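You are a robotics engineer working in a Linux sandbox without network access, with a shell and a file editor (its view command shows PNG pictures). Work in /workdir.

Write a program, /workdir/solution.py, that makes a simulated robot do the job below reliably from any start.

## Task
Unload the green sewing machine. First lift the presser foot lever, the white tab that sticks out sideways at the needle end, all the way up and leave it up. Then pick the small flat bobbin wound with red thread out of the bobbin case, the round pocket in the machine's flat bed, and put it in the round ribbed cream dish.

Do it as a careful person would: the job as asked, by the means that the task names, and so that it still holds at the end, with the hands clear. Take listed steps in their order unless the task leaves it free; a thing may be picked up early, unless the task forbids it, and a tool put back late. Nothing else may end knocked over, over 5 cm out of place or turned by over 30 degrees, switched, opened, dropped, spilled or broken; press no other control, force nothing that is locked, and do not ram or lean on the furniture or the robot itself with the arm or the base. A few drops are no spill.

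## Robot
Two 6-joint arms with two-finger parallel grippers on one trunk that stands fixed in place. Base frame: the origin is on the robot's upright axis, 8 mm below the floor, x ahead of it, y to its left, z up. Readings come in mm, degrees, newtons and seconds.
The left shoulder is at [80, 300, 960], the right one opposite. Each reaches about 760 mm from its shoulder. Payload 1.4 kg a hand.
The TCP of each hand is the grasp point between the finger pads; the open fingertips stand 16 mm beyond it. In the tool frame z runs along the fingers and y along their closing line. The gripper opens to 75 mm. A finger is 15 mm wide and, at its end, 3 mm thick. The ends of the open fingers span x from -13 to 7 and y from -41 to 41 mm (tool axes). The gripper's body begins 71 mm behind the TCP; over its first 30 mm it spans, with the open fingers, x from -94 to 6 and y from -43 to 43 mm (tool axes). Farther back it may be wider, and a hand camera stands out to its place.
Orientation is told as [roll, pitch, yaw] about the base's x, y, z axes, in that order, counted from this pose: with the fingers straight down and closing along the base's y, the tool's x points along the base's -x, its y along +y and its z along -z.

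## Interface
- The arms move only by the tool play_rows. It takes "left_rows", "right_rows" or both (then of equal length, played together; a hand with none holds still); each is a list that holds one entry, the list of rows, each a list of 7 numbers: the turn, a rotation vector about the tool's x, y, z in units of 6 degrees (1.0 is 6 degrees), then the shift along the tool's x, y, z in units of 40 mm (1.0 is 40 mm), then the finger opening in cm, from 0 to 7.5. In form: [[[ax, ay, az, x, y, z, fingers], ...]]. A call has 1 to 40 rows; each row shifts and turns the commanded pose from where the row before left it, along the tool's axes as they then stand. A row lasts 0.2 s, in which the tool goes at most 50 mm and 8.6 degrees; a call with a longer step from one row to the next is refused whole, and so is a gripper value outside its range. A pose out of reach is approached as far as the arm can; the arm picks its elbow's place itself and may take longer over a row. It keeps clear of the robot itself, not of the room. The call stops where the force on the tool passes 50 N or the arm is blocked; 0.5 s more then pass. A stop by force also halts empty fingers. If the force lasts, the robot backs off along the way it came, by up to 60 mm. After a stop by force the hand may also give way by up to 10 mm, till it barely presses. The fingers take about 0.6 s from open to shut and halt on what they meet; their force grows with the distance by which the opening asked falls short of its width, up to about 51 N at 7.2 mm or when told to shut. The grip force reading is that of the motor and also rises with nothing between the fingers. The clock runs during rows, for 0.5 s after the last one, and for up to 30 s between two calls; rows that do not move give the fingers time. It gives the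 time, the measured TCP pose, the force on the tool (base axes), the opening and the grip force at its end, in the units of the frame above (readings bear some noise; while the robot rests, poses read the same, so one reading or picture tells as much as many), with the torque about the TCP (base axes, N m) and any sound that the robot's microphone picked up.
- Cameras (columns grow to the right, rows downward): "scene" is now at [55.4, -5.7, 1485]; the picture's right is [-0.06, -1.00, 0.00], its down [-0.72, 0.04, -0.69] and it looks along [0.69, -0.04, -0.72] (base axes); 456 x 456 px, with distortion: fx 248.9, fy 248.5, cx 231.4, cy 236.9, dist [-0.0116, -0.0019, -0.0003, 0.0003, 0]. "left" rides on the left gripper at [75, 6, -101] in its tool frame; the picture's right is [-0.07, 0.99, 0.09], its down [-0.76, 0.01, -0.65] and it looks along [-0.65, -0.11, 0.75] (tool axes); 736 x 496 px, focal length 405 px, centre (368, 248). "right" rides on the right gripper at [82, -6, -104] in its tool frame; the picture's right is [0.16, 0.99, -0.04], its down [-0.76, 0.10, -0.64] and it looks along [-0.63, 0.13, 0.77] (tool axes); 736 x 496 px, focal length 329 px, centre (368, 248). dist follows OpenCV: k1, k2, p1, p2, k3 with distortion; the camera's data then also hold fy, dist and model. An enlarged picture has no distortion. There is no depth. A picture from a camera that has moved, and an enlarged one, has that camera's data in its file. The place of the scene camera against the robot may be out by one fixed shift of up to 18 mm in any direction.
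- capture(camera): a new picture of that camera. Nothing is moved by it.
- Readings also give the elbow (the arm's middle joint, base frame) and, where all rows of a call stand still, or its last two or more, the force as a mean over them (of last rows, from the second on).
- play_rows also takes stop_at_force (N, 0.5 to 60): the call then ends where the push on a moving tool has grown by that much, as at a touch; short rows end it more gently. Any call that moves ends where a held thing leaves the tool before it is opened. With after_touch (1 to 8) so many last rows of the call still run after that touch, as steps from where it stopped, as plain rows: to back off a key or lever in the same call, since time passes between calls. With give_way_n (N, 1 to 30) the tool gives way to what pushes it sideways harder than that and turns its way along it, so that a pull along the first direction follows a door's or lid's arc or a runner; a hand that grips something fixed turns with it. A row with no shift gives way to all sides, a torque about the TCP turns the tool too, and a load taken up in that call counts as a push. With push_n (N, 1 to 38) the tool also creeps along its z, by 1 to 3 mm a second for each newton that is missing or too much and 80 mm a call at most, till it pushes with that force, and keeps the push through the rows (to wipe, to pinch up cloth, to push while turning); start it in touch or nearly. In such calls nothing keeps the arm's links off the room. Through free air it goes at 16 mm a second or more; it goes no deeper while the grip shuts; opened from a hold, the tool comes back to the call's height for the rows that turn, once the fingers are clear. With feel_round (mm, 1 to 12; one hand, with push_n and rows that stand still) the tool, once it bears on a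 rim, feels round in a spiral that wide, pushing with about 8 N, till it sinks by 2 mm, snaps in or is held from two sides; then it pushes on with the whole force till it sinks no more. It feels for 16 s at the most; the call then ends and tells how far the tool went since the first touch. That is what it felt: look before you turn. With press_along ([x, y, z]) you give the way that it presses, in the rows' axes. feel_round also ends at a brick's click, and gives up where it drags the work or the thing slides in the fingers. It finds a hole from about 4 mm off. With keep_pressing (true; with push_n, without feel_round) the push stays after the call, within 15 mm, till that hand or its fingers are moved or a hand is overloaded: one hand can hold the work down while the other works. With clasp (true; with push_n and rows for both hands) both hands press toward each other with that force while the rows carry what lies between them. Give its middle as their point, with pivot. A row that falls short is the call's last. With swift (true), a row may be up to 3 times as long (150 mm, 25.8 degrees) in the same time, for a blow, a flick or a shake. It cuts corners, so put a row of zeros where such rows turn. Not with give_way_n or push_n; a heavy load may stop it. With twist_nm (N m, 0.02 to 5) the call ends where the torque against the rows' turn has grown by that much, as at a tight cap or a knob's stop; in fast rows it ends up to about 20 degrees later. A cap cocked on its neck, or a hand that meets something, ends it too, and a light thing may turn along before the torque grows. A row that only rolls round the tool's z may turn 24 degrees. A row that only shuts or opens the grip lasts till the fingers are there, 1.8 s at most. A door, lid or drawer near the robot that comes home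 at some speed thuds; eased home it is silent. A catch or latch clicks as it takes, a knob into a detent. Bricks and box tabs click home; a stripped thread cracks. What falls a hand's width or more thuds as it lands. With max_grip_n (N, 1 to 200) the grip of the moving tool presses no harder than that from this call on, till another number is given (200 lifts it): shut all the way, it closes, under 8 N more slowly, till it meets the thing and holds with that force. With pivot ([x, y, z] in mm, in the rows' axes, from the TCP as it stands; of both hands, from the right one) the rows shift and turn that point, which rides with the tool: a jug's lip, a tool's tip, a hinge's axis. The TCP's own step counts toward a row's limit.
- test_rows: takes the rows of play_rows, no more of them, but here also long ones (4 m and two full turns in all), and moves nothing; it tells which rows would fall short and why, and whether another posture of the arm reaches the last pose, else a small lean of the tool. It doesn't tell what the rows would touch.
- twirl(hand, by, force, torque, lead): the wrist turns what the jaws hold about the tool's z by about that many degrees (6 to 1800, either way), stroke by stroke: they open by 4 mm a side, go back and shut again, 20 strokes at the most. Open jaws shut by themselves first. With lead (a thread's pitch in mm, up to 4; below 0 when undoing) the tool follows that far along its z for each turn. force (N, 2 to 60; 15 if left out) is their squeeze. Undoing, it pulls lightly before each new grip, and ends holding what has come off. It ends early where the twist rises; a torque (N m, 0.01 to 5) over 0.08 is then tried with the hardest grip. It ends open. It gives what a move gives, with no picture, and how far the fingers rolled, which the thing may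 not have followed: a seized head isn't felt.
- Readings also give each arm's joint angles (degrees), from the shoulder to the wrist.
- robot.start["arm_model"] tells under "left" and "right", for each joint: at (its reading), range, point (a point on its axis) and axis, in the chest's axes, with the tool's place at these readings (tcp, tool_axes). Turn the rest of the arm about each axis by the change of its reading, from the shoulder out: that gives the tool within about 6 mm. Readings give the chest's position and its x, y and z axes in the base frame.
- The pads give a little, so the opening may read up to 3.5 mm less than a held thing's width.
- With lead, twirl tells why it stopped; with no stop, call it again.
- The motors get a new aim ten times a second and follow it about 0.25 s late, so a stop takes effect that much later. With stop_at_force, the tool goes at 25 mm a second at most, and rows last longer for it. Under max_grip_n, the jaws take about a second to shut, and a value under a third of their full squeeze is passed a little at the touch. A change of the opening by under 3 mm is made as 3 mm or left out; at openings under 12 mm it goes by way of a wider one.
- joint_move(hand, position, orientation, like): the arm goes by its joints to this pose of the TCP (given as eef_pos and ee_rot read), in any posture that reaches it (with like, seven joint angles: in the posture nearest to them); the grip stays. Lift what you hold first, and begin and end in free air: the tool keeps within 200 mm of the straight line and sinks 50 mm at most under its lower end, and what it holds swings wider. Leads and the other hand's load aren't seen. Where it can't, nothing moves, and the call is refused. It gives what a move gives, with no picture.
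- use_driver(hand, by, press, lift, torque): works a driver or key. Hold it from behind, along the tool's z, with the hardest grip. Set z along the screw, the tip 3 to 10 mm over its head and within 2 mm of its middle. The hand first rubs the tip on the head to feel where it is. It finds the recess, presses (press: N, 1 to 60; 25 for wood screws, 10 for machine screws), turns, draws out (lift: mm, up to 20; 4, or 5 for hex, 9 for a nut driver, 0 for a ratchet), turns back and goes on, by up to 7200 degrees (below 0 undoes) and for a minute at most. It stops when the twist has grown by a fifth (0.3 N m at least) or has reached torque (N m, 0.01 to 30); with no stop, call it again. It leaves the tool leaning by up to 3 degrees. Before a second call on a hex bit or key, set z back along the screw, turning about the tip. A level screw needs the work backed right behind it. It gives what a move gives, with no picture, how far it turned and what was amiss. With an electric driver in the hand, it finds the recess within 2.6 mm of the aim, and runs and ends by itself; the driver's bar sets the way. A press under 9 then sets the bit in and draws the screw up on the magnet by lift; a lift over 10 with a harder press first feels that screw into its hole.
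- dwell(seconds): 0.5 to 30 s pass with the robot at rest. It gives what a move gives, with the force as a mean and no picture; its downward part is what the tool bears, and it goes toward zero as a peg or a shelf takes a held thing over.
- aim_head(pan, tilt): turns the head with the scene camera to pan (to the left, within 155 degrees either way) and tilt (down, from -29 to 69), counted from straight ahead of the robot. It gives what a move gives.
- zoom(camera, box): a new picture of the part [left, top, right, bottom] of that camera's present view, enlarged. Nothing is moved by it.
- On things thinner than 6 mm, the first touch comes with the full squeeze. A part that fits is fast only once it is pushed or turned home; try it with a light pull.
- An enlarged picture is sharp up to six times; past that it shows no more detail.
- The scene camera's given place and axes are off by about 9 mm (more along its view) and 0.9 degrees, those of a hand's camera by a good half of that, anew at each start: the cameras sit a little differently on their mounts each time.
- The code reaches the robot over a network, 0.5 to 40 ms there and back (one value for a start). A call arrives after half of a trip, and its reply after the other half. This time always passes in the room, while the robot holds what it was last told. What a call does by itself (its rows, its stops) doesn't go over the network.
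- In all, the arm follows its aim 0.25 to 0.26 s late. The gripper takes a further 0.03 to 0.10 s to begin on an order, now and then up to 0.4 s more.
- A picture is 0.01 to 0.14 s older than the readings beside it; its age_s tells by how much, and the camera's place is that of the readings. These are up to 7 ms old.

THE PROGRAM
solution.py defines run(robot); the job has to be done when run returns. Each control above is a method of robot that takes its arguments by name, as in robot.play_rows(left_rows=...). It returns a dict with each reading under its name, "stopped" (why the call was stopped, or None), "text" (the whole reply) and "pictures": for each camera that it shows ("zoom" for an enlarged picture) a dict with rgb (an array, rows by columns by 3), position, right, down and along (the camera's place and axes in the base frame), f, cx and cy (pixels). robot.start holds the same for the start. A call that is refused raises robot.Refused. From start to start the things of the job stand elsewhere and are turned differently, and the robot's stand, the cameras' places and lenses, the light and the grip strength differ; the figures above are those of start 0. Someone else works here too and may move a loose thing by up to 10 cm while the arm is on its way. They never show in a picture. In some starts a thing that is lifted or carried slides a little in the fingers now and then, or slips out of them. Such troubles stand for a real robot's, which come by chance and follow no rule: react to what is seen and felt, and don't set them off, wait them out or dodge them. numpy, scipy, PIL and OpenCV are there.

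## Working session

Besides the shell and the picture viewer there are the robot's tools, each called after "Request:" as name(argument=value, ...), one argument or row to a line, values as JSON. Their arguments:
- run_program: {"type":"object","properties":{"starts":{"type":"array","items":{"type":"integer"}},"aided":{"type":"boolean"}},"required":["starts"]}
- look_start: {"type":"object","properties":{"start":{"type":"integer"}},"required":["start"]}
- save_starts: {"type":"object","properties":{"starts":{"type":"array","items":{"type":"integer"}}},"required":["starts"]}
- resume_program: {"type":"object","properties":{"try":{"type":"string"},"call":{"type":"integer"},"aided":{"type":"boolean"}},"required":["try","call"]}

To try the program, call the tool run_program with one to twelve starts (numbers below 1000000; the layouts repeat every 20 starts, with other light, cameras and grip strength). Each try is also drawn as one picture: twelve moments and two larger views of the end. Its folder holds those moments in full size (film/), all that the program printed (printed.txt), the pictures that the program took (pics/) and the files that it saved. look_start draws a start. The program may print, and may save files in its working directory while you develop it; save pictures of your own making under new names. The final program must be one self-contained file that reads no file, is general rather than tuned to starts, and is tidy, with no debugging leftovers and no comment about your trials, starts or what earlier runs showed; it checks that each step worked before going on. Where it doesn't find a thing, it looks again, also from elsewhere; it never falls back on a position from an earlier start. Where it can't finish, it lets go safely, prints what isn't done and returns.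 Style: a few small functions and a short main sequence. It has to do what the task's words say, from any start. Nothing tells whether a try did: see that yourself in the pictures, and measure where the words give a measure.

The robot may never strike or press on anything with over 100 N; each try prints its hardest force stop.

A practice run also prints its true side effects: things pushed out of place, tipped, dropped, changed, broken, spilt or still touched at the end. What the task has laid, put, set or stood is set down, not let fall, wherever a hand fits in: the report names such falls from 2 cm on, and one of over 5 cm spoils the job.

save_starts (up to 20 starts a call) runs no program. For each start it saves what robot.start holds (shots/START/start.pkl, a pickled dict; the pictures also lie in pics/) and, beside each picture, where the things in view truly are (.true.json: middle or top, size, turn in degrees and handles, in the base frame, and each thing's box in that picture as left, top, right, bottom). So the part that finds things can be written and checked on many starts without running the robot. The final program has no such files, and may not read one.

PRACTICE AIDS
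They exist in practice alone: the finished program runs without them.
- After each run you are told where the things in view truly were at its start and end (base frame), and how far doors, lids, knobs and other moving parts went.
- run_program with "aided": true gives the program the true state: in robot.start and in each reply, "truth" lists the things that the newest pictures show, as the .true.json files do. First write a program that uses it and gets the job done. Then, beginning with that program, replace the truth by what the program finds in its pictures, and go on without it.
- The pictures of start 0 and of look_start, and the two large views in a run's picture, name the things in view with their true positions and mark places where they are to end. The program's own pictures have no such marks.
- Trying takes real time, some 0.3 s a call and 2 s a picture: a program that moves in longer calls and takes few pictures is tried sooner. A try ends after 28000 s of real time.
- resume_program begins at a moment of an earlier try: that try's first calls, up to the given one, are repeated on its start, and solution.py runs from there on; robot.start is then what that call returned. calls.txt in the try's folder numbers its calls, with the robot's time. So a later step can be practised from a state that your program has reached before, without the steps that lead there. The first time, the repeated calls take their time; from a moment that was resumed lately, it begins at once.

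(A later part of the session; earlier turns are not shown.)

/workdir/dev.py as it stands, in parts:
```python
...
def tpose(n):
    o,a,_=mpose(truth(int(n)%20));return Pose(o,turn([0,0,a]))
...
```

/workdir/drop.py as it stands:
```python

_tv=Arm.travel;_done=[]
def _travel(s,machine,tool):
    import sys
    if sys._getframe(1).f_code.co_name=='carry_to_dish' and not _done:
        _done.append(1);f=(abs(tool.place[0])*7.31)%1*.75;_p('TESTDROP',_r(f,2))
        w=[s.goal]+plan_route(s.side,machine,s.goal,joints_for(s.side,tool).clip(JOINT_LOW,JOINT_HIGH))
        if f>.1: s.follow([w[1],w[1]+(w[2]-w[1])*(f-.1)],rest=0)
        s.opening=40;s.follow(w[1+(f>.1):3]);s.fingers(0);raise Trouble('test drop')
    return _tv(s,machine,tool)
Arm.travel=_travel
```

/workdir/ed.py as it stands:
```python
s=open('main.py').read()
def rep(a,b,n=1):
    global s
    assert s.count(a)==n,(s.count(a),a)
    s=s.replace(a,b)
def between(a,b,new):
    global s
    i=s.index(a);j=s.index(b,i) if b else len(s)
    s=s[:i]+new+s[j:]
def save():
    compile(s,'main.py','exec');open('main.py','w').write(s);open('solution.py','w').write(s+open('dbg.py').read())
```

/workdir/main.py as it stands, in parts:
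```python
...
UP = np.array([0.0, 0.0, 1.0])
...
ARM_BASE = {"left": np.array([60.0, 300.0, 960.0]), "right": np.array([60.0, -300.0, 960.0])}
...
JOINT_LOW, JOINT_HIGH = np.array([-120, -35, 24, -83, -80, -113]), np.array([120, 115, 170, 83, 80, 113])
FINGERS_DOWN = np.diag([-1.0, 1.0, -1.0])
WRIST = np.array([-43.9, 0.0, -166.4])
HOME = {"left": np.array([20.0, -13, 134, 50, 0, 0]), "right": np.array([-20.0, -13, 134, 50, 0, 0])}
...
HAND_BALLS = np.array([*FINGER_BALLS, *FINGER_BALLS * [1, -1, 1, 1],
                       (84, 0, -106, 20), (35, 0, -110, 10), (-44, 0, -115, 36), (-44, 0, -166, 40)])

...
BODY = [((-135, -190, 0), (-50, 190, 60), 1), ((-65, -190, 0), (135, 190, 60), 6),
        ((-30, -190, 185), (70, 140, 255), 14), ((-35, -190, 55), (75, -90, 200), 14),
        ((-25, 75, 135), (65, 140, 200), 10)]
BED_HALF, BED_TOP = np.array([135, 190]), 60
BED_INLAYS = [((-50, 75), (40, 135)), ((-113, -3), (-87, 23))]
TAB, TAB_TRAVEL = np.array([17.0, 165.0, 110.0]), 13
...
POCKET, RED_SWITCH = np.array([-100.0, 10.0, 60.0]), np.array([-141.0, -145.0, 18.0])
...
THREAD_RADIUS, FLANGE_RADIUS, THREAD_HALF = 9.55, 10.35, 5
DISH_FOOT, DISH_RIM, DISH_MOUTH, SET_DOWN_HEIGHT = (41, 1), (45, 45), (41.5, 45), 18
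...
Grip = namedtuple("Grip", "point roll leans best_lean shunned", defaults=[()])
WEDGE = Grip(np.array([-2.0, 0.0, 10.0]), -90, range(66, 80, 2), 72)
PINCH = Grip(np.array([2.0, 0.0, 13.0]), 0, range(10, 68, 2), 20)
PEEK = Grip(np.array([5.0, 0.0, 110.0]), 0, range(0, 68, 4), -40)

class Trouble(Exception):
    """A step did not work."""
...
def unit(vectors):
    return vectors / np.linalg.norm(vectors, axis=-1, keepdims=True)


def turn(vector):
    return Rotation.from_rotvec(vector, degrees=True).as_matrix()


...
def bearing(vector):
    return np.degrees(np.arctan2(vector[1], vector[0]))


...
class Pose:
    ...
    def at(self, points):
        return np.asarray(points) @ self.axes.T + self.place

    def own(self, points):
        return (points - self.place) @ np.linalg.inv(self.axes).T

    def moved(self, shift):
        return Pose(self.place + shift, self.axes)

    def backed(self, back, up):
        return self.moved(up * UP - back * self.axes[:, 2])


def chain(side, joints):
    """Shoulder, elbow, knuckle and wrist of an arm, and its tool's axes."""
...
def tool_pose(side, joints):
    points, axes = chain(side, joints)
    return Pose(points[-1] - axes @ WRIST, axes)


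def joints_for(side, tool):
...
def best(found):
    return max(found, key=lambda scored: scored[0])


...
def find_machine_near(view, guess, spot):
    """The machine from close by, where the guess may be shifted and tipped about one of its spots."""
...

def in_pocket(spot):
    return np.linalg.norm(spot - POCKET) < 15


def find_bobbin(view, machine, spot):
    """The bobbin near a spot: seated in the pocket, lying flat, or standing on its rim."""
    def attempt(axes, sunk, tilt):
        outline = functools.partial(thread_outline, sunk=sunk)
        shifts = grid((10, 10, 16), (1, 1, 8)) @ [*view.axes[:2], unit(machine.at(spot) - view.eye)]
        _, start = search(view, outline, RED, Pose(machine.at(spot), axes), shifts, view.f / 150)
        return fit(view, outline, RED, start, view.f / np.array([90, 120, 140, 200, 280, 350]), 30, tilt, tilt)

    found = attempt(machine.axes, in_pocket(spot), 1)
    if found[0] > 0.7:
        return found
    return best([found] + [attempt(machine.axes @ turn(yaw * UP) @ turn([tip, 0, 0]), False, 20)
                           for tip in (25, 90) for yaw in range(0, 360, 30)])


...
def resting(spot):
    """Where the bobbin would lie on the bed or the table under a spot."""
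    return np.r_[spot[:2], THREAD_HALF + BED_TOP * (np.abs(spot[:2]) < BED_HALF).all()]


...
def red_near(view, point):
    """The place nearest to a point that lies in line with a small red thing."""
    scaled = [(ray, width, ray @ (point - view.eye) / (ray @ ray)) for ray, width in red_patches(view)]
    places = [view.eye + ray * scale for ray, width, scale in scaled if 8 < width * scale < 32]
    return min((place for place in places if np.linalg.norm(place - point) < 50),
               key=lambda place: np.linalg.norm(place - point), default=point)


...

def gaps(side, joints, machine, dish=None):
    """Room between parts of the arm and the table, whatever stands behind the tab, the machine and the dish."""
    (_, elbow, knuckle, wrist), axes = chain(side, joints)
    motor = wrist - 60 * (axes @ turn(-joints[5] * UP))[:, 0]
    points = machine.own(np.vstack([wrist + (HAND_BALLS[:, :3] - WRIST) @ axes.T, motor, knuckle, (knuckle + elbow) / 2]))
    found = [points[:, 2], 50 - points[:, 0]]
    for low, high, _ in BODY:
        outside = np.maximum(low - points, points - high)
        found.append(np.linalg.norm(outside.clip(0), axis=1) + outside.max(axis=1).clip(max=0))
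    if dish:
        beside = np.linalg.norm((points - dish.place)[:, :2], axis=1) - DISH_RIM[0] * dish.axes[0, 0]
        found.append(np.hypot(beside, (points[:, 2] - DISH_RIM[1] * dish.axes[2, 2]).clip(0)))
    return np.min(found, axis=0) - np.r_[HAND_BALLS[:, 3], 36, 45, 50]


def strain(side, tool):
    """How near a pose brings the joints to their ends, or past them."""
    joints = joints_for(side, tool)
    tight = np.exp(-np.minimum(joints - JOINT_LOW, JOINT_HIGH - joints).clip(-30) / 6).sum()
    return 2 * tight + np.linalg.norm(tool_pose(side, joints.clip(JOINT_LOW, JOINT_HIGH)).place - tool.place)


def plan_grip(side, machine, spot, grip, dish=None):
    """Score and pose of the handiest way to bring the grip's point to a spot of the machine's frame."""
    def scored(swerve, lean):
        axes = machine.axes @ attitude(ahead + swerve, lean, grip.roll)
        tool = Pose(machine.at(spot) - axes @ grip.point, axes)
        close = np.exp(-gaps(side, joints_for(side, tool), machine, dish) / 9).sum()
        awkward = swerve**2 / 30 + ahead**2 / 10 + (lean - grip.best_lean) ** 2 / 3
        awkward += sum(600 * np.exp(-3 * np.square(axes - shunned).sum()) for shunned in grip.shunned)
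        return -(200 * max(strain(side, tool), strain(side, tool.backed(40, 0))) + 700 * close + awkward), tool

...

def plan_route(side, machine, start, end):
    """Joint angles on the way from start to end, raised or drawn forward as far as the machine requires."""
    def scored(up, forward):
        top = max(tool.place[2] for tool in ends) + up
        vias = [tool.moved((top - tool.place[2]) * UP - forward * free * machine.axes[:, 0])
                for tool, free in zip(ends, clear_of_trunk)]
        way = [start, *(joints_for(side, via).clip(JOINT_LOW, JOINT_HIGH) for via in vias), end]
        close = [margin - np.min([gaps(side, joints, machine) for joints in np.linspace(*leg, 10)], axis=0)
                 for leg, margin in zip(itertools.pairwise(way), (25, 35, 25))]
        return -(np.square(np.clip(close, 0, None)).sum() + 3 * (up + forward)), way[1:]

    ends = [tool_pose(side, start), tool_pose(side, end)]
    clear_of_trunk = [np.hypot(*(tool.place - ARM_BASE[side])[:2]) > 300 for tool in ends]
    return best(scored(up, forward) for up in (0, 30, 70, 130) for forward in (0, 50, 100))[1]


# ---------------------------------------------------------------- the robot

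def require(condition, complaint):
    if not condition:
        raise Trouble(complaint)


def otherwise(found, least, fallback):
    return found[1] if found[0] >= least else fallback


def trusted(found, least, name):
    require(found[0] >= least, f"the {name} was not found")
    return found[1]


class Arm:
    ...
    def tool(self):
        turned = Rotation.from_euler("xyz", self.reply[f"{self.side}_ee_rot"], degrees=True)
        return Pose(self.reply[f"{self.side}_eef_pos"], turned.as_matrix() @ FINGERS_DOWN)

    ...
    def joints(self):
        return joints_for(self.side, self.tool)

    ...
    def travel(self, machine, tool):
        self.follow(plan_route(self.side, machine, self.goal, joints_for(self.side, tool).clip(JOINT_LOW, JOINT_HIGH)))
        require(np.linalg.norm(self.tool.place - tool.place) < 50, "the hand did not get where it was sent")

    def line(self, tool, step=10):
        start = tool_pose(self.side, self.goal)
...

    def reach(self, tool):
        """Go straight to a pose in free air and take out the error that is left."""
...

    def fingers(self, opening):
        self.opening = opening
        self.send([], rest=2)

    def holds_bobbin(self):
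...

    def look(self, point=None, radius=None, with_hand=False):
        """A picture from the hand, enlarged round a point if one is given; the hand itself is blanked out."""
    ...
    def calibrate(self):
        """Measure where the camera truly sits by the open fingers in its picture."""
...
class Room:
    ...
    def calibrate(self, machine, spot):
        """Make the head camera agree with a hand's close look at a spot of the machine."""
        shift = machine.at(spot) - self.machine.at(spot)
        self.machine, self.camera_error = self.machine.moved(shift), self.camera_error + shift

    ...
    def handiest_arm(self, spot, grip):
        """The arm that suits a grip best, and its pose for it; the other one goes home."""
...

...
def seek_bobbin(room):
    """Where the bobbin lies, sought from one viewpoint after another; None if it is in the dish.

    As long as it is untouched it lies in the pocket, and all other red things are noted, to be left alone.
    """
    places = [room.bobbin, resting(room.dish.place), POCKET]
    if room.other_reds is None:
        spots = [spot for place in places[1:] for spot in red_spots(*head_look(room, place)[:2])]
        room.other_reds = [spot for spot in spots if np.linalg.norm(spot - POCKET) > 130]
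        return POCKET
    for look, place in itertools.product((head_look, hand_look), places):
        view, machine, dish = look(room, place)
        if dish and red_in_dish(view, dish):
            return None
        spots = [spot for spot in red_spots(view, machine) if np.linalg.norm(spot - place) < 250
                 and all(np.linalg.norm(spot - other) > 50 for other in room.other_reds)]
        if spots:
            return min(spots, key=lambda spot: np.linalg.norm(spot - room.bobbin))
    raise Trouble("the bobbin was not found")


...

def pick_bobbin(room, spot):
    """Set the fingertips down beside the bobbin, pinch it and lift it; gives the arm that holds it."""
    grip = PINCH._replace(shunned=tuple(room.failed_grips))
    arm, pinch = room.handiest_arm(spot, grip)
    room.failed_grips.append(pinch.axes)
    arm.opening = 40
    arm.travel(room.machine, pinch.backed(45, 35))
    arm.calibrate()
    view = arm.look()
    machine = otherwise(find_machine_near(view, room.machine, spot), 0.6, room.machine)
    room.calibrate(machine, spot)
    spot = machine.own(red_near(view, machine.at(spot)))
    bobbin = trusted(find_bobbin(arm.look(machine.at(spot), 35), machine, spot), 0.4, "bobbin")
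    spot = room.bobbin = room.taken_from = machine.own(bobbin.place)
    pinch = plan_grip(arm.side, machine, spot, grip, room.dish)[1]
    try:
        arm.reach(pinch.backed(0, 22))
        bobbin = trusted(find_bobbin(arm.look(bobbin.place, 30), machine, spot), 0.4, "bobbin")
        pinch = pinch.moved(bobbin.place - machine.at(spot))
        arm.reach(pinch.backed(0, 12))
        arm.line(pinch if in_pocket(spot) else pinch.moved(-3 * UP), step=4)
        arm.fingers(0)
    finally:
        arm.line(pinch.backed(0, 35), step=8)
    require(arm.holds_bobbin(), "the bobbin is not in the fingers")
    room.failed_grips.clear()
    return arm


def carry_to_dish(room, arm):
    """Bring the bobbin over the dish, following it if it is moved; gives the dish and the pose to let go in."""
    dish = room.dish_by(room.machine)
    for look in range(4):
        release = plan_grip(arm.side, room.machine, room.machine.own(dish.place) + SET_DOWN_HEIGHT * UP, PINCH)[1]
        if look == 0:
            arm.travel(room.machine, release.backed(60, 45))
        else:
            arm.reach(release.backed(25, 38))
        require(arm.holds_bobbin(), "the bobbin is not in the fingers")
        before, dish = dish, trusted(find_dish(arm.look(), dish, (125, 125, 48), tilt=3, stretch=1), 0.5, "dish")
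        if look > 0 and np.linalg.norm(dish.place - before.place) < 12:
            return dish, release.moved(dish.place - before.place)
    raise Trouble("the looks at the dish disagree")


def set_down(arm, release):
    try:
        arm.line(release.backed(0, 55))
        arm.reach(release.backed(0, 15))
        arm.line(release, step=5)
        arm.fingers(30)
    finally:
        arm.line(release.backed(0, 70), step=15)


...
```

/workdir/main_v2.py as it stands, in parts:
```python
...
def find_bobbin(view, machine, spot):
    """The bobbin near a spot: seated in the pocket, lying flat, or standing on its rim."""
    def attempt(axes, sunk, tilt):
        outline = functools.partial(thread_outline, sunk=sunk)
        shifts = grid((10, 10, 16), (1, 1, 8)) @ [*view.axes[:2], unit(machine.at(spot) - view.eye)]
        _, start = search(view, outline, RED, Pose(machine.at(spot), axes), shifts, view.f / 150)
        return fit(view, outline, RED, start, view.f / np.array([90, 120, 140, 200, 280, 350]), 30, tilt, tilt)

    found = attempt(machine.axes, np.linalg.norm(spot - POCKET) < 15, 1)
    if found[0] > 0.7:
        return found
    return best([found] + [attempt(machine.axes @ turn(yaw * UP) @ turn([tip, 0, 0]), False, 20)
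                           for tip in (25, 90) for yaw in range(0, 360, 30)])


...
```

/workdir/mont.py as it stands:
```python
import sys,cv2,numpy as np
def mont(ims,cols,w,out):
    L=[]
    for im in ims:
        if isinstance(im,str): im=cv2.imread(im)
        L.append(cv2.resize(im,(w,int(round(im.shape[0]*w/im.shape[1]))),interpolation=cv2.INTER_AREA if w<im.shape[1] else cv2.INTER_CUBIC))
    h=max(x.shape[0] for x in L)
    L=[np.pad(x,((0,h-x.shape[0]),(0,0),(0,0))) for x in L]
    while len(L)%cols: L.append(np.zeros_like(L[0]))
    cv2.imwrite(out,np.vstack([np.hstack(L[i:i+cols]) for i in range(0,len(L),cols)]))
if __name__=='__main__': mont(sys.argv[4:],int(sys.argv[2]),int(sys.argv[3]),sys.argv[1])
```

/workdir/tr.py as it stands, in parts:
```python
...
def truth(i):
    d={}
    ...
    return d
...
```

View /workdir/v/a.png

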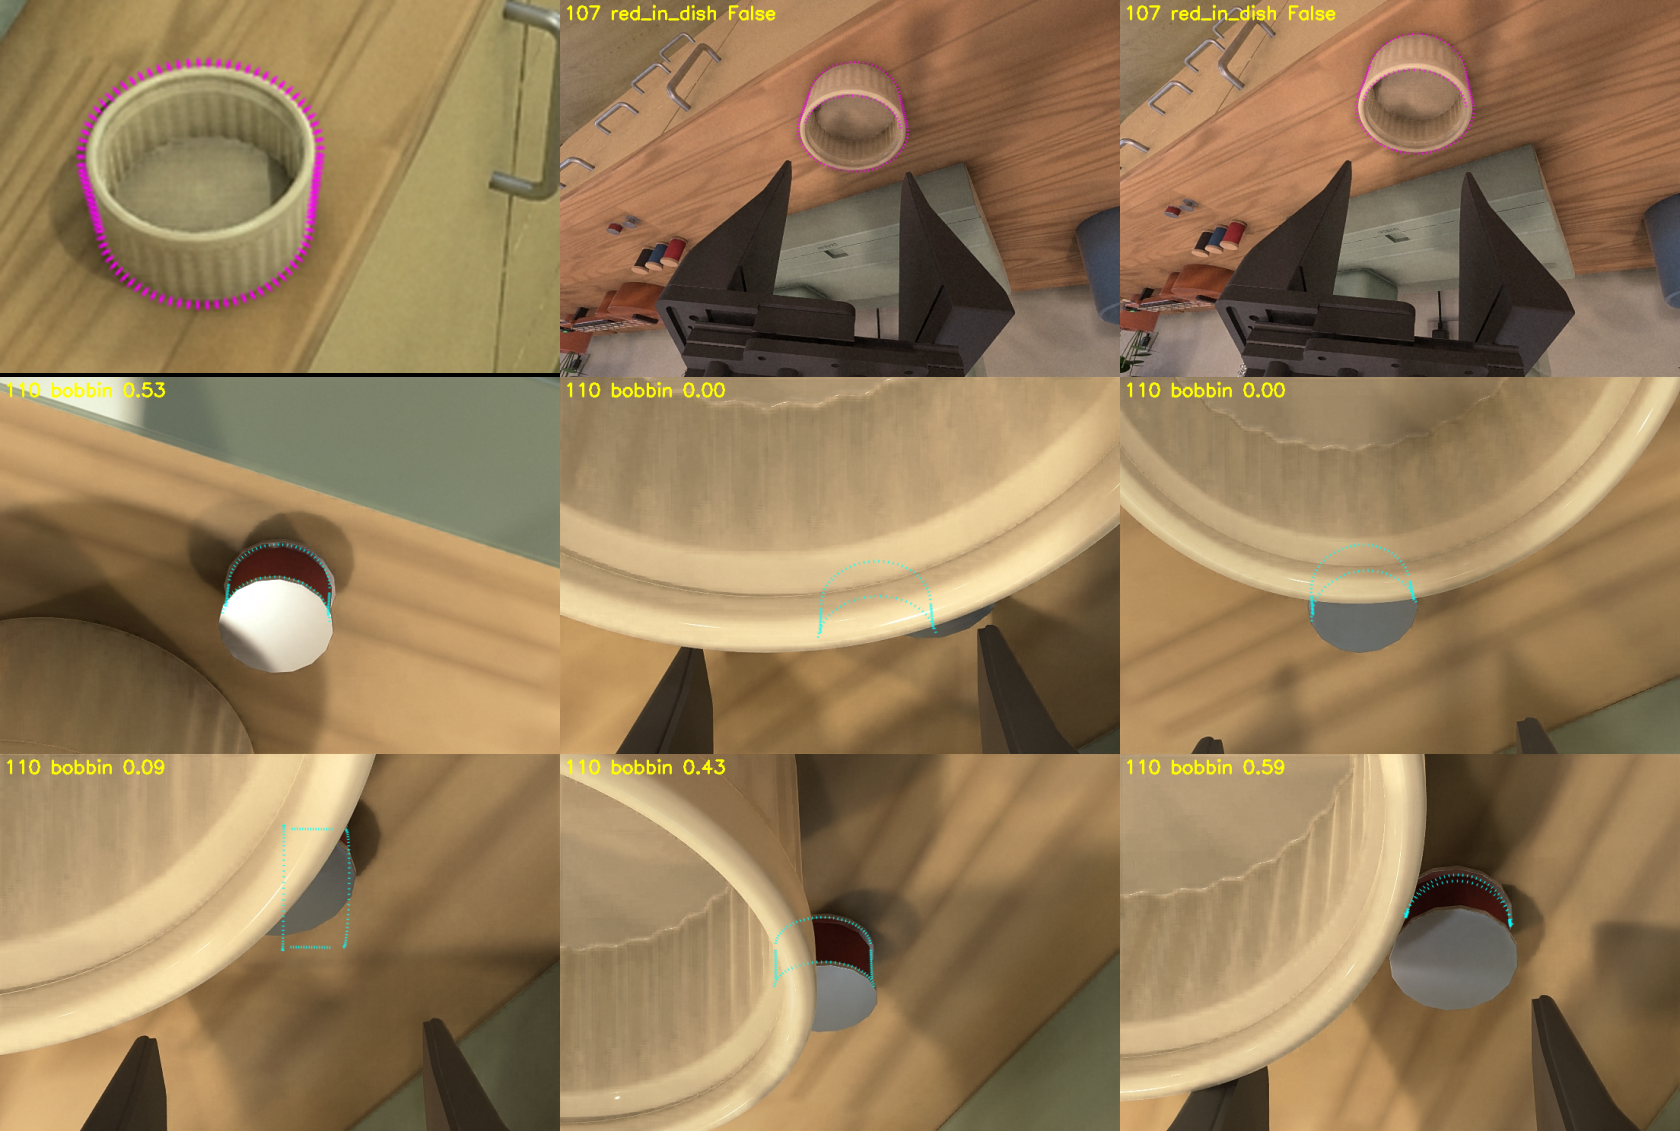

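```bash
cd /workdir; python - <<'E'
exec(open('ed.py').read())
rep('''WRIST = np.array([-43.9, 0.0, -166.4])''','''WRIST, CAMERA = np.array([-43.9, 0.0, -166.4]), np.array([84.0, 0.0, -106.0])''')
rep('(84, 0, -106, 20)','(*CAMERA, 20)')
rep('''BED_HALF, BED_TOP =''','''NEEDLE_ZONE = ((-25, 75, 60), (65, 140, 135), 0)
BED_HALF, BED_TOP =''')
rep('''PEEK = Grip(np.array([5.0, 0.0, 110.0]), 0,''','''PEEK = Grip(np.array([5.0, 0.0, 110.0]), 80,''')
between('def gaps(','def strain','''def dish_gaps(points, dish):
    beside = np.linalg.norm((points - dish.place)[:, :2], axis=1) - DISH_RIM[0] * dish.axes[0, 0]
    return np.hypot(beside, (points[:, 2] - DISH_RIM[1] * dish.axes[2, 2]).clip(0))


def gaps(side, joints, machine, dish=None, floor=0):
    """Room between parts of the arm and a floor, whatever stands behind the tab, the machine and the dish.

    It counts for less above the fingers, where the arm's place is less sure.
    """
    (_, elbow, knuckle, wrist), axes = chain(side, joints)
    motor = wrist - 60 * (axes @ turn(-joints[5] * UP))[:, 0]
    points = machine.own(np.vstack([wrist + (HAND_BALLS[:, :3] - WRIST) @ axes.T, motor, knuckle, (knuckle + elbow) / 2]))
    found = [points[:, 2] - floor, 50 - points[:, 0], *([dish_gaps(points, dish)] if dish else [])]
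    for low, high, _ in [*BODY, NEEDLE_ZONE]:
        outside = np.maximum(low - points, points - high)
        found.append(np.linalg.norm(outside.clip(0), axis=1) + outside.max(axis=1).clip(max=0))
    weights = np.where(np.r_[HAND_BALLS[:, 2] > -50, False, False, False], 1, 0.6)
    return (np.min(found, axis=0) - np.r_[HAND_BALLS[:, 3], 36, 45, 50]) * weights


''')
rep('''        awkward = swerve**2''','''        if dish:
            line_of_sight = machine.own(tool.at(np.linspace(grip.point, CAMERA, 20)))
            close += np.exp(1 - dish_gaps(line_of_sight, dish).min() / 9)
        awkward = swerve**2''')
between('def plan_route','# ---------------------------------------------------------------- the robot','''def plan_route(side, machine, start, end):
    """Joint angles on a level way from start to end, raised or drawn forward as far as the machine requires."""
    def via(share, height, forward):
        place = np.r_[((1 - share) * ends[0] + share * ends[1])[:2], height]
        clear_of_trunk = np.hypot(*(place - ARM_BASE[side])[:2]) > 300
        axes = tool_pose(side, (1 - share) * start + share * end).axes
        return joints_for(side, Pose(place - forward * clear_of_trunk * machine.axes[:, 0], axes))

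    def scored(up, forward):
        vias = [via(share, ends[:, 2].max() + up, forward).clip(JOINT_LOW, JOINT_HIGH) for share in (0, 0.5, 1)]
        close = [margin - np.min([gaps(side, joints, machine, floor=DISH_RIM[1]) for joints in np.linspace(*leg, 10)], axis=0)
                 for leg, margin in zip(itertools.pairwise([start, *vias, end]), (25, 35, 35, 25))]
        return -(np.square(np.clip(close, 0, None)).sum() + 3 * (up + forward)), [*vias, end]

    ends = np.array([tool_pose(side, joints).place for joints in (start, end)])
    return best(scored(up, forward) for up in (0, 30, 70, 130) for forward in (0, 30, 60, 100))[1]


''')
rep('''    raise Trouble("the bobbin was not found")
''','''    behind_dish = unit((room.dish.place - room.machine.own(np.zeros(3))) * [1, 1, 0])
    return resting(room.dish.place + 60 * behind_dish)
''')
rep('''    """Where the bobbin lies, sought from one viewpoint after another; None if it is in the dish.

    As long as it is untouched it lies in the pocket, and all other red things are noted, to be left alone.
''','''    """Where to reach for the bobbin, sought from one viewpoint after another; None if it is in the dish.

    As long as it is untouched it lies in the pocket, and all other red things are noted, to be left alone.
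    If it shows nowhere, the place left to be looked at is the one that the dish hides.
''')
between('def pick_bobbin','def carry_to_dish','''def look_for_bobbin(arm, machine, place):
    return find_bobbin(arm.look(place, 35), machine, machine.own(place))


def straddle_bobbin(arm, machine, pinch):
    """Set the open fingertips down beside the bobbin, and again if the camera shows them amiss."""
    place = pinch.at(PINCH.point)
    arm.reach(pinch.backed(0, max(22, 35 + place[2] - pinch.at(CAMERA)[2])))
    seen = otherwise(look_for_bobbin(arm, machine, place), 0.55, Pose(place, None)).place
    pinch, place = pinch.moved(seen - place), seen
    for _ in range(3):
        arm.reach(pinch.backed(0, 12))
        arm.line(pinch, step=4)
        score, bobbin = look_for_bobbin(arm, machine, place)
        miss = bobbin.place - arm.tool.at(PINCH.point)
        miss[2] = min(0, miss[2] + THREAD_HALF)
        if score < 0.6 or np.linalg.norm(miss * [1, 1, 2.5]) < 6:
            break
        pinch = pinch.moved(0.8 * miss)


def pick_bobbin(room, spot):
    """Find the bobbin near a spot, pinch it and lift it; gives the arm that holds it."""
    grip = PINCH._replace(shunned=tuple(room.failed_grips))
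    arm, pinch = room.handiest_arm(spot, grip)
    room.failed_grips.append(pinch.axes)
    arm.opening = 40
    arm.travel(room.machine, pinch.backed(35, 45).moved(-20 * room.machine.axes[:, 0]))
    arm.calibrate()
    view = arm.look()
    machine = otherwise(find_machine_near(view, room.machine, spot), 0.6, room.machine)
    room.calibrate(machine, spot)
    bobbin = trusted(look_for_bobbin(arm, machine, red_near(view, machine.at(spot))), 0.4, "bobbin")
    room.bobbin = room.taken_from = machine.own(bobbin.place)
    pinch = plan_grip(arm.side, machine, room.bobbin, grip, room.dish)[1]
    try:
        straddle_bobbin(arm, machine, pinch)
        arm.fingers(0)
    finally:
        arm.line(pinch.backed(0, 35), step=8)
    require(arm.holds_bobbin(), "the bobbin is not in the fingers")
    room.failed_grips.clear()
    return arm


''')
rep('''        """Make the head camera agree with a hand's close look at a spot of the machine."""
        shift = machine.at(spot) - self.machine.at(spot)
''','''        """Bring the head camera most of the way into line with a hand's close look at a spot of the machine."""
        shift = 0.75 * (machine.at(spot) - self.machine.at(spot))
''')
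rep('in_pocket(spot), 1)','np.linalg.norm(spot - POCKET) < 15, 1)')
rep('''def in_pocket(spot):
    return np.linalg.norm(spot - POCKET) < 15


''','')
save()
E
cat > t28.py <<'E'
exec(open('dev.py').read())
def yl(M,T):
    z=T.axes[:,2]@M.axes;return int(bearing(z)),int(round(np.degrees(np.arccos(-z[2]))))
U=np.r_[HAND_BALLS[:,2]<-50,True,True,True];t=time.time()
def route(side,M,a,b):
    w=plan_route(side,M,a,b);Q=np.vstack([np.linspace(x,y,25) for x,y in itertools.pairwise([a]+w)]);G=np.array([gaps(side,q,M) for q in Q]).min(0)
    d=M.axes.T@(tool_pose(side,w[1]).place-(tool_pose(side,a).place+tool_pose(side,b).place)/2);up=tool_pose(side,w[1]).place[2]-max(tool_pose(side,x).place[2] for x in(a,b))
    near=min(np.hypot(*(tool_pose(side,q).at(CAMERA)-ARM_BASE[side])[:2]) for q in Q)
    return f'<f{-d[0]:.0f}u{up:.0f} {G[~U].min():.0f}/{G[U].min()/.6:.0f}'+(f' N{near:.0f}' if near<105 else '')+'>'
J=lambda s,T:joints_for(s,T).clip(JOINT_LOW,JOINT_HIGH)
for i in range(20):
    M=tpose(i);d=truth(i);r=d['ramekin'];D=Pose(M.own(np.r_[r['centre'][:2],M.place[2]]),np.eye(3));o=f'{i:2}'
    def note(side,T):
        q=J(side,T);sh=int(np.linalg.norm(tool_pose(side,q).place-T.place));return f' {side[0]}{yl(M,T)}g{gaps(side,q,M)[U].min()/.6:.0f}'+(f'SH{sh}' if sh else '')+' '
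    s,T,side=best((*plan_grip(sd,M,TAB-27*UP,WEDGE,D),sd) for sd in ARM_BASE);o+=route(side,M,HOME[side],J(side,T.backed(85,22)))+note(side,T)
    s,T,side=best((*plan_grip(sd,M,POCKET,PINCH,D),sd) for sd in ARM_BASE);o+='|'+route(side,M,HOME[side],J(side,T.backed(35,45).moved(-20*M.axes[:,0])))+note(side,T)
    R=plan_grip(side,M,D.place+18*UP,PINCH)[1];o+=route(side,M,J(side,T.backed(0,35)),J(side,R.backed(60,45)))
    P=plan_grip(side,M,D.place+10*UP,PEEK)[1];o+=note(side,P)+'el%d'%np.degrees(np.arcsin(unit(P.at(CAMERA)-M.at(D.place))[2]))+route(side,M,J(side,P),HOME[side])
    print(o.replace(', ',',').replace('-0','0'))
print(time.time()-t,np.hypot(*(tool_pose('left',HOME['left']).at(CAMERA)-ARM_BASE['left'])[:2]))
E
python t28.py
```

```text
 0<f0u0 44/52 N96> l(-12,74)g2SH3 |<f0u0 72/81 N96> r(11,38)g40 <f0u0 34/40> r(12,12)g151 el66<f0u0 96/151 N96>
 1<f0u0 56/72 N96> l(-35,66)g27 |<f30u0 73/57 N96> l(-27,34)g24 <f30u0 34/24> l(-107,4)g101 el69<f0u0 56/73 N96>
 2<f0u0 58/56 N96> l(-39,66)g19 |<f30u0 73/47 N96> l(-47,34)g19 <f30u0 34/19> l(-116,4)g115 el69<f0u0 55/63 N96>
 3<f0u0 40/62 N96> l(-6,70)g9 |<f0u0 72/79 N96> r(14,38)g39 <f30u0 34/39> r(18,12)g147 el66<f0u0 97/147 N96>
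 4<f0u0 56/97 N96> r(-32,66)g27 |<f0u0 73/77 N96> r(-10,36)g37 <f30u0 34/36> r(-35,4)g144 el69<f0u0 87/144 N96>
 5<f0u0 58/97 N96> r(-32,66)g27 |<f0u0 68/93 N96> r(-28,48)g51 <f0u0 34/51> r(-23,4)g169 el69<f0u0 101/169 N96>
 6<f0u0 63/76 N96> l(-40,66)g18 |<f0u0 63/43 N96> l(-52,40)g26 <f30u0 34/26> l(0,0)g128 el70<f0u0 95/97 N96>
 7<f0u0 54/88 N96> r(-26,66)g21 |<f0u0 64/97 N96> r(-9,58)g34 <f0u0 34/68> r(-49,8)g166 el68<f0u0 101/166 N96>
 8<f0u0 57/95 N96> r(-31,66)g26 |<f0u0 70/83 N96> r(-23,42)g42 <f0u0 34/42> r(-27,4)g153 el69<f0u0 103/153 N96>
 9<f0u0 58/95 N96> r(-31,66)g26 |<f0u0 66/96 N96> r(-34,52)g49 <f0u0 34/54> r(0,0)g183 el70<f0u0 96/176 N96>
10<f0u0 63/66 N96> l(-41,66)g17 |<f30u0 73/55 N96> l(-50,36)g21 <f30u0 34/21> l(-113,4)g114 el69<f0u0 73/81 N96>
11<f0u0 50/82 N96> r(-22,66)g18 |<f0u0 69/94 N96> r(-21,46)g51 <f0u0 34/51> r(-7,4)g163 el69<f0u0 104/163 N96>
12<f0u0 58/95 N96> l(-31,66)g26 |<f0u0 65/75 N96> l(-59,54)g19 <f0u0 33/36> l(-55,16)g146 el63<f0u0 97/146 N96>
13<f0u0 56/69 N96> l(-38,66)g23 |<f30u0 73/52 N96> l(-29,34)g24 <f30u0 34/23> l(0,0)g151 el70<f0u0 93/83 N96>
14<f0u0 60/89 N96> l(-35,66)g27 |<f0u0 68/117 N96> r(-4,50)g54 <f0u0 34/70> r(-20,12)g157 el66<f0u0 98/157 N96>
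15<f0u0 43/75 N96> l(-14,66)g15 |<f0u0 70/90 N96> r(13,42)g47 <f0u0 34/48> r(25,20)g160 el60<f0u0 93/160 N96>
16<f0u0 53/58 N96> l(-35,66)g27 |<f0u70 47/58 N96> l(-28,34)g24 <f30u0 34/24> l(0,0)g122 el70<f0u0 64/62 N96>
17<f0u0 56/91 N96> r(-28,66)g23 |<f0u0 63/103 N96> r(-36,56)g39 <f0u0 34/60> r(-37,8)g156 el68<f0u0 102/156 N96>
18<f0u0 52/87 N96> r(-25,66)g21 |<f0u0 69/90 N96> r(-21,44)g47 <f0u0 34/47> r(0,0)g162 el70<f0u0 106/162 N96>
19<f0u0 45/76 N96> l(-16,66)g15 |<f0u0 71/92 N96> r(10,42)g49 <f0u0 34/49> r(11,12)g158 el66<f0u0 100/158 N96>
58.41943860054016 96.26131796913333
```

```bash
cd /workdir; python - <<'E'
exec(open('ed.py').read())
rep('''the machine and the dish.

    It counts for less above the fingers, where the arm's place is less sure.
    """''','''the machine and the dish."""''')
rep('''    weights = np.where(np.r_[HAND_BALLS[:, 2] > -50, False, False, False], 1, 0.6)
    return (np.min(found, axis=0) - np.r_[HAND_BALLS[:, 3], 36, 45, 50]) * weights
''','''    return np.min(found, axis=0) - np.r_[HAND_BALLS[:, 3], 36, 45, 50]
''')
rep('''        close = [margin - np.min([gaps(side, joints, machine, floor=DISH_RIM[1]) for joints in np.linspace(*leg, 10)], axis=0)
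                 for leg, margin in zip(itertools.pairwise([start, *vias, end]), (25, 35, 35, 25))]
        return -(np.square(np.clip(close, 0, None)).sum() + 3 * (up + forward)), [*vias, end]

''','''        least = [np.min([gaps(side, joints, machine, floor=DISH_RIM[1]) for joints in np.linspace(*leg, 10)], axis=0)
                 for leg in itertools.pairwise([start, *vias, end])]
        return -(np.square((margins - least).clip(0)).sum() + 3 * (up + forward)), [*vias, end]

    margins = np.r_[np.where(HAND_BALLS[:, 2] > -50, 35, 60), 60, 60, 60]
''')
save()
E
sed -i 's#/\.6##g; s/near<105/near<95/' t28.py; python t28.py; cat main.py dbg.py drop.py > solution.py
```

```text
 0<f0u0 44/52> l(-12,74)g2SH3 |<f0u0 72/81> r(11,38)g40 <f30u0 34/40> r(12,12)g151 el66<f0u0 96/151>
 1<f0u0 58/69> l(-39,66)g20 |<f60u0 57/43> l(-87,20)g24 <f30u0 34/22> l(-107,4)g101 el69<f0u0 56/73>
 2<f0u0 58/56> l(-39,66)g19 |<f60u0 55/43> l(-91,20)g27 <f30u0 34/24> l(-116,4)g115 el69<f0u0 55/63>
 3<f0u0 40/62> l(-6,70)g9 |<f0u0 72/79> r(14,38)g39 <f30u0 34/39> r(18,12)g147 el66<f0u0 97/147>
 4<f0u0 56/97> r(-32,66)g27 |<f0u0 73/67> r(-18,34)g28 <f30u0 34/28> r(-35,4)g144 el69<f0u0 87/144>
 5<f0u0 58/97> r(-32,66)g27 |<f0u0 68/90> r(-32,48)g48 <f0u0 34/48> r(-23,4)g169 el69<f0u0 101/169>
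 6<f0u0 63/76> l(-40,66)g18 |<f30u0 70/51> l(-64,38)g22 <f30u0 34/22> l(0,0)g128 el70<f0u0 95/97>
 7<f0u0 54/88> r(-26,66)g21 |<f0u0 64/97> r(-9,58)g34 <f0u0 34/68> r(-49,8)g166 el68<f0u0 101/166>
 8<f0u0 57/95> r(-31,66)g26 |<f0u0 70/81> r(-27,42)g40 <f30u0 34/40> r(-27,4)g153 el69<f0u0 103/153>
 9<f0u0 58/95> r(-31,66)g26 |<f0u0 66/96> r(-34,52)g49 <f0u0 34/54> r(0,0)g183 el70<f0u0 96/176>
10<f0u0 63/66> l(-41,66)g17 |<f30u0 61/43> l(-78,32)g20 <f60u0 34/19> l(-113,4)g114 el69<f0u0 73/81>
11<f0u0 50/82> r(-22,66)g18 |<f0u0 69/91> r(-25,46)g48 <f0u0 34/48> r(-7,4)g163 el69<f0u0 104/163>
12<f0u0 60/91> l(-35,66)g28 |<f0u0 63/77> l(-59,56)g19 <f30u0 34/31> l(-55,16)g146 el63<f0u0 97/146>
13<f0u0 56/69> l(-38,66)g23 |<f60u0 56/44> l(-89,20)g26 <f30u0 34/24> l(0,0)g151 el70<f0u0 93/83>
14<f0u0 60/89> l(-35,66)g27 |<f0u0 68/106> r(-12,48)g57 <f0u0 34/62> r(-20,12)g157 el66<f0u0 98/157>
15<f0u0 43/75> l(-14,66)g15 |<f0u0 70/90> r(13,42)g47 <f0u0 34/48> r(25,20)g160 el60<f0u0 93/160>
16<f0u0 53/58> l(-35,66)g27 |<f30u70 55/43> l(-92,18)g28 <f30u0 34/23> l(0,0)g122 el70<f0u0 64/62>
17<f0u0 56/91> r(-28,66)g23 |<f0u0 63/103> r(-36,56)g39 <f0u0 34/60> r(-37,8)g156 el68<f0u0 102/156>
18<f0u0 52/87> r(-25,66)g21 |<f0u0 69/87> r(-25,44)g45 <f30u0 34/45> r(0,0)g162 el70<f0u0 106/162>
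19<f0u0 45/76> l(-16,66)g15 |<f0u0 71/92> r(10,42)g49 <f0u0 34/49> r(11,12)g158 el66<f0u0 100/158>
55.34145712852478 96.26131796913333
```

```bash
cd /workdir; python - <<'E'
exec(open('ed.py').read())
rep('''    def fingers(self, opening):''','''    def rise(self, height):
        self.line(tool_pose(self.side, self.goal).backed(0, height))

    def fingers(self, opening):''')
rep('arm.line(pinch.backed(0, 35), step=8)','arm.rise(35)')
rep('arm.line(release.backed(0, 70), step=15)','arm.rise(70)')
save()
E
cat main.py dbg.py drop.py > solution.py
```

```text
(no output)
```

Request:
run_program(
  starts=[100,107,110,112,117,121],
)

```text
start 100: the program ran to its end; ended at 137 s after 92 calls; force stops 0; side effects: none; picture: runs/018_start100/film.png
truly, at the start (base frame, mm): presser foot lever middle [781.0, -22.0, 888.0], slid to 13.2 (shut 0.0, open 13.0); ramekin middle [530.0, -101.0, 811.0], turned 142.0 degrees; empty bobbin middle [549.0, -473.0, 794.0], turned -88.0 degrees; sewing machine switch middle [636.0, -314.0, 806.0], slid to -0.0 (shut 0.0, open 22.0); full bobbin middle [551.0, -523.0, 794.0], turned -88.0 degrees; thread spool middle [630.0, -504.0, 810.0], turned -88.0 degrees; stiff leather strap middle [660.0, 144.0, 789.0], turned -63.0 degrees; stitch length dial middle [733.0, -305.0, 913.0], turned to 0.0 degrees (shut 0.0, open 120.0); thread spool middle [632.0, -549.0, 810.0], turned -88.0 degrees; sewing run key middle [737.0, -135.0, 1008.0], slid to -0.0 (shut 0.0, open 3.0); sewing machine middle [772.0, -164.0, 924.0], turned -88.0 degrees; hand wheel middle [800.0, -365.0, 993.0], turned to -0.0 degrees (shut 0.0, open 360.0)
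truly, at the end (base frame, mm): 
truly, parts that move: presser foot lever slides from 0 (shut) to 13 (open) mm: 13.2 at the start, -0 to 13.2 on the way, 0 at the end; sewing machine switch slides from 0 (shut) to 22 (open) mm: -0 at the start, -0 to -0 on the way, -0 at the end; stitch length dial turns from 0 (shut) to 120 (open) degrees: 0 at the start, 0 to 0 on the way, 0 at the end; sewing run key slides from 0 (shut) to 3 (open) mm: -0 at the start, -0 to -0 on the way, -0 at the end; hand wheel turns from 0 (shut) to 360 (open) degrees: -0 at the start, -0 to -0 on the way, -0 at the end; needle bar slides from 0 (shut) to 19 (open) mm: -0 at the start, -0 to -0 on the way, -0 at the end; bobbin winder switch slides from 0 (shut) to 22 (open) mm: 0 at the start, 0 to 0 on the way, 0 at the end; desk fan speed dial turns from 0 (shut) to 120 (open) degrees: 0 at the start, 0 to 0 on the way, 0 at the end

start 107: the program ran to its end; ended at 170 s after 111 calls; force stops 0; side effects: none; picture: runs/018_start107/film.png
truly, at the start (base frame, mm): presser foot lever middle [729.0, 25.0, 884.0], slid to 13.2 (shut 0.0, open 13.0); ramekin middle [558.0, -185.0, 805.0], turned 160.0 degrees; book middle [455.0, 492.0, 772.0], turned -45.0 degrees; book middle [454.0, 492.0, 735.0], turned -43.0 degrees; stiff leather strap middle [486.0, 97.0, 785.0], turned -38.0 degrees; book middle [455.0, 492.0, 708.0], turned -45.0 degrees; book middle [333.0, 567.0, 1051.0], turned -44.0 degrees; book middle [453.0, 493.0, 679.0], turned -43.0 degrees; potted money plant middle [648.0, 224.0, 909.0], turned -55.0 degrees
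truly, at the end (base frame, mm): presser foot lever middle [729.0, 25.0, 897.0], slid to 0.0 (shut 0.0, open 13.0); wound bobbin middle [550.0, -189.0, 801.0], turned 135.0 degrees; ramekin middle [558.0, -185.0, 805.0], turned 160.0 degrees; book middle [333.0, 567.0, 1051.0], turned -44.0 degrees; book middle [455.0, 492.0, 772.0], turned -45.0 degrees; book middle [454.0, 492.0, 735.0], turned -43.0 degrees; book middle [455.0, 492.0, 708.0], turned -45.0 degrees; book middle [453.0, 493.0, 679.0], turned -43.0 degrees; book middle [199.0, 681.0, 764.0], turned -44.0 degrees; book middle [177.0, 720.0, 776.0], turned -44.0 degrees; stiff leather strap middle [486.0, 97.0, 785.0], turned -38.0 degrees; potted money plant middle [648.0, 224.0, 909.0], turned -55.0 degrees
truly, parts that move: presser foot lever slides from 0 (shut) to 13 (open) mm: 13.2 at the start, 0 to 13.2 on the way, 0 at the end; sewing run key slides from 0 (shut) to 3 (open) mm: -0 at the start, -0 to -0 on the way, -0 at the end; stitch length dial turns from 0 (shut) to 120 (open) degrees: 0 at the start, 0 to 0 on the way, 0 at the end; hand wheel turns from 0 (shut) to 360 (open) degrees: -0 at the start, -0 to -0 on the way, -0 at the end; needle bar slides from 0 (shut) to 19 (open) mm: -0 at the start, -0 to -0 on the way, -0 at the end; sewing machine switch slides from 0 (shut) to 22 (open) mm: -0 at the start, -0 to -0 on the way, -0 at the end; bobbin winder switch slides from 0 (shut) to 22 (open) mm: 0 at the start, 0 to 0 on the way, 0 at the end; left craft sideboard door turns from 0 (shut) to 100 (open) degrees: 0 at the start, 0 to 0 on the way, 0 at the end

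start 110: the program ran to its end; ended at 137 s after 100 calls; force stops 0; side effects: none; picture: runs/018_start110/film.png
truly, at the start (base frame, mm): presser foot lever middle [530.0, 464.0, 887.0], slid to 13.2 (shut 0.0, open 13.0); ramekin middle [514.0, 204.0, 810.0], turned -20.0 degrees; stiff leather strap middle [340.0, 349.0, 788.0], turned 9.0 degrees; potted money plant middle [363.0, 573.0, 912.0], turned 47.0 degrees; sewing machine middle [670.0, 440.0, 923.0], turned -4.0 degrees; stitch length dial middle [806.0, 386.0, 912.0], turned to 0.0 degrees (shut 0.0, open 120.0)
truly, at the end (base frame, mm): presser foot lever middle [531.0, 465.0, 900.0], slid to 0.0 (shut 0.0, open 13.0); wound bobbin middle [509.0, 203.0, 801.0], turned -111.0 degrees; ramekin middle [516.0, 206.0, 810.0], turned -18.0 degrees; stiff leather strap middle [340.0, 349.0, 788.0], turned 9.0 degrees; potted money plant middle [363.0, 573.0, 912.0], turned 47.0 degrees; book middle [22.0, 649.0, 769.0], turned -5.0 degrees; book middle [21.0, 649.0, 735.0], turned -4.0 degrees; sewing run key middle [638.0, 409.0, 1007.0], slid to -0.0 (shut 0.0, open 3.0); book middle [22.0, 649.0, 707.0], turned -5.0 degrees; book middle [20.0, 649.0, 681.0], turned -4.0 degrees
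truly, parts that move: presser foot lever slides from 0 (shut) to 13 (open) mm: 13.2 at the start, -0 to 13.2 on the way, 0 at the end; stitch length dial turns from 0 (shut) to 120 (open) degrees: 0 at the start, 0 to 0 on the way, 0 at the end; sewing run key slides from 0 (shut) to 3 (open) mm: -0 at the start, -0 to -0 on the way, -0 at the end; needle bar slides from 0 (shut) to 19 (open) mm: -0 at the start, -0 to -0 on the way, -0 at the end; bobbin winder switch slides from 0 (shut) to 22 (open) mm: 0 at the start, 0 to 0 on the way, 0 at the end; sewing machine switch slides from 0 (shut) to 22 (open) mm: -0 at the start, -0 to -0 on the way, -0 at the end; hand wheel turns from 0 (shut) to 360 (open) degrees: -0 at the start, -0 to -0 on the way, -0 at the end; left craft sideboard door turns from 0 (shut) to 100 (open) degrees: 11.7 at the start, 11.7 to 11.7 on the way, 11.7 at the end

start 112: the program ran to its end; ended at 219 s after 134 calls; force stops 0; side effects: none; picture: runs/018_start112/film.png
truly, at the start (base frame, mm): presser foot lever middle [762.0, 432.0, 882.0], slid to 13.2 (shut 0.0, open 13.0); ramekin middle [628.0, 227.0, 806.0], turned 113.0 degrees; stiff leather strap middle [599.0, 456.0, 783.0], turned -57.0 degrees
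truly, at the end (base frame, mm): presser foot lever middle [762.0, 432.0, 895.0], slid to 0.0 (shut 0.0, open 13.0); ramekin middle [628.0, 227.0, 806.0], turned 113.0 degrees; stiff leather strap middle [599.0, 456.0, 783.0], turned -57.0 degrees
truly, parts that move: presser foot lever slides from 0 (shut) to 13 (open) mm: 13.2 at the start, -0 to 13.2 on the way, 0 at the end; sewing run key slides from 0 (shut) to 3 (open) mm: -0 at the start, -0 to -0 on the way, -0 at the end; stitch length dial turns from 0 (shut) to 120 (open) degrees: 0 at the start, 0 to 0 on the way, 0 at the end; hand wheel turns from 0 (shut) to 360 (open) degrees: -0 at the start, -0 to -0 on the way, -0 at the end; needle bar slides from 0 (shut) to 19 (open) mm: -0 at the start, -0 to -0 on the way, -0 at the end; sewing machine switch slides from 0 (shut) to 22 (open) mm: -0 at the start, -0 to -0 on the way, -0 at the end; bobbin winder switch slides from 0 (shut) to 22 (open) mm: 0 at the start, 0 to 0 on the way, 0 at the end

start 117: the program ran to its end; ended at 138 s after 92 calls; force stops 0; side effects: none; picture: runs/018_start117/film.png
truly, at the start (base frame, mm): presser foot lever middle [714.0, 59.0, 882.0], slid to 13.2 (shut 0.0, open 13.0); ramekin middle [502.0, -87.0, 806.0], turned -99.0 degrees; stiff leather strap middle [494.0, 103.0, 783.0], turned -28.0 degrees; potted money plant middle [672.0, 291.0, 907.0], turned -8.0 degrees; book middle [398.0, 498.0, 765.0], turned -39.0 degrees; book middle [397.0, 499.0, 729.0], turned -38.0 degrees; book middle [398.0, 498.0, 701.0], turned -40.0 degrees; book middle [396.0, 499.0, 675.0], turned -38.0 degrees; book middle [270.0, 562.0, 1057.0], turned -38.0 degrees; book middle [248.0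, 587.0, 1062.0], turned -38.0 degrees; book middle [220.0, 604.0, 1059.0], turned -38.0 degrees
truly, at the end (base frame, mm): presser foot lever middle [717.0, 61.0, 895.0], slid to 0.0 (shut 0.0, open 13.0); wound bobbin middle [499.0, -90.0, 796.0], turned -37.0 degrees; ramekin middle [502.0, -87.0, 806.0], turned -99.0 degrees; book middle [398.0, 498.0, 765.0], turned -39.0 degrees; book middle [270.0, 562.0, 1057.0], turned -38.0 degrees; book middle [397.0, 499.0, 729.0], turned -38.0 degrees; book middle [248.0, 587.0, 1062.0], turned -38.0 degrees; book middle [398.0, 498.0, 701.0], turned -40.0 degrees; book middle [220.0, 604.0, 1059.0], turned -38.0 degrees; book middle [396.0, 499.0, 675.0], turned -38.0 degrees; book middle [126.0, 663.0, 762.0], turned -38.0 degrees; stiff leather strap middle [494.0, 103.0, 783.0], turned -28.0 degrees; book middle [401.0, 496.0, 1255.0], turned -37.0 degrees; book middle [399.0, 497.0, 1283.0], turned -41.0 degrees; potted money plant middle [672.0, 291.0, 907.0], turned -8.0 degrees
truly, parts that move: presser foot lever slides from 0 (shut) to 13 (open) mm: 13.2 at the start, 0 to 13.2 on the way, 0 at the end; sewing run key slides from 0 (shut) to 3 (open) mm: -0 at the start, -0 to -0 on the way, -0 at the end; stitch length dial turns from 0 (shut) to 120 (open) degrees: 0 at the start, 0 to 0 on the way, 0 at the end; sewing machine switch slides from 0 (shut) to 22 (open) mm: -0 at the start, -0 to -0 on the way, -0 at the end; needle bar slides from 0 (shut) to 19 (open) mm: -0 at the start, -0 to -0 on the way, -0 at the end; hand wheel turns from 0 (shut) to 360 (open) degrees: -0 at the start, -0 to -0 on the way, -0 at the end; bobbin winder switch slides from 0 (shut) to 22 (open) mm: 0 at the start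, 0 to 0 on the way, 0 at the end

start 121: the program ran to its end; ended at 142 s after 95 calls; force stops 0; side effects: none; picture: runs/018_start121/film.png
truly, at the start (base frame, mm): presser foot lever middle [467.0, 459.0, 874.0], slid to 13.2 (shut 0.0, open 13.0); wound bobbin middle [583.0, 330.0, 834.0], turned 173.0 degrees; ramekin middle [505.0, 205.0, 797.0], turned -121.0 degrees; needle bar middle [501.0, 435.0, 888.0], slid to -0.0 (shut 0.0, open 19.0); stiff leather strap middle [259.0, 371.0, 775.0], turned -38.0 degrees; sewing machine middle [605.0, 428.0, 910.0], turned -7.0 degrees; potted money plant middle [286.0, 626.0, 899.0], turned -7.0 degrees; stitch length dial middle [739.0, 367.0, 899.0], turned to 0.0 degrees (shut 0.0, open 120.0); sewing machine switch middle [732.0, 270.0, 792.0], slid to -0.0 (shut 0.0, open 22.0); hand wheel middle [808.0, 424.0, 979.0], turned to -0.0 degrees (shut 0.0, open 360.0)
truly, at the end (base frame, mm): presser foot lever middle [467.0, 459.0, 887.0], slid to 0.0 (shut 0.0, open 13.0); wound bobbin middle [427.0, 243.0, 788.0], turned 93.0 degrees; ramekin middle [433.0, 240.0, 797.0], turned -121.0 degrees; stiff leather strap middle [259.0, 371.0, 775.0], turned -38.0 degrees; potted money plant middle [286.0, 626.0, 899.0], turned -7.0 degrees; sewing run key middle [572.0, 398.0, 994.0], slid to -0.0 (shut 0.0, open 3.0); sewing machine middle [605.0, 428.0, 910.0], turned -7.0 degrees; book middle [-31.0, 669.0, 761.0], turned -8.0 degrees; book middle [-33.0, 669.0, 724.0], turned -7.0 degrees
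truly, parts that move: presser foot lever slides from 0 (shut) to 13 (open) mm: 13.2 at the start, 0 to 13.2 on the way, 0 at the end; needle bar slides from 0 (shut) to 19 (open) mm: -0 at the start, -0 to -0 on the way, -0 at the end; stitch length dial turns from 0 (shut) to 120 (open) degrees: 0 at the start, 0 to 0 on the way, 0 at the end; sewing machine switch slides from 0 (shut) to 22 (open) mm: -0 at the start, -0 to -0 on the way, -0 at the end; hand wheel turns from 0 (shut) to 360 (open) degrees: -0 at the start, -0 to -0 on the way, -0 at the end; sewing run key slides from 0 (shut) to 3 (open) mm: -0 at the start, -0 to -0 on the way, -0 at the end; left craft sideboard door turns from 0 (shut) to 100 (open) degrees: 0 at the start, 0 to 0 on the way, 0 at the end
```

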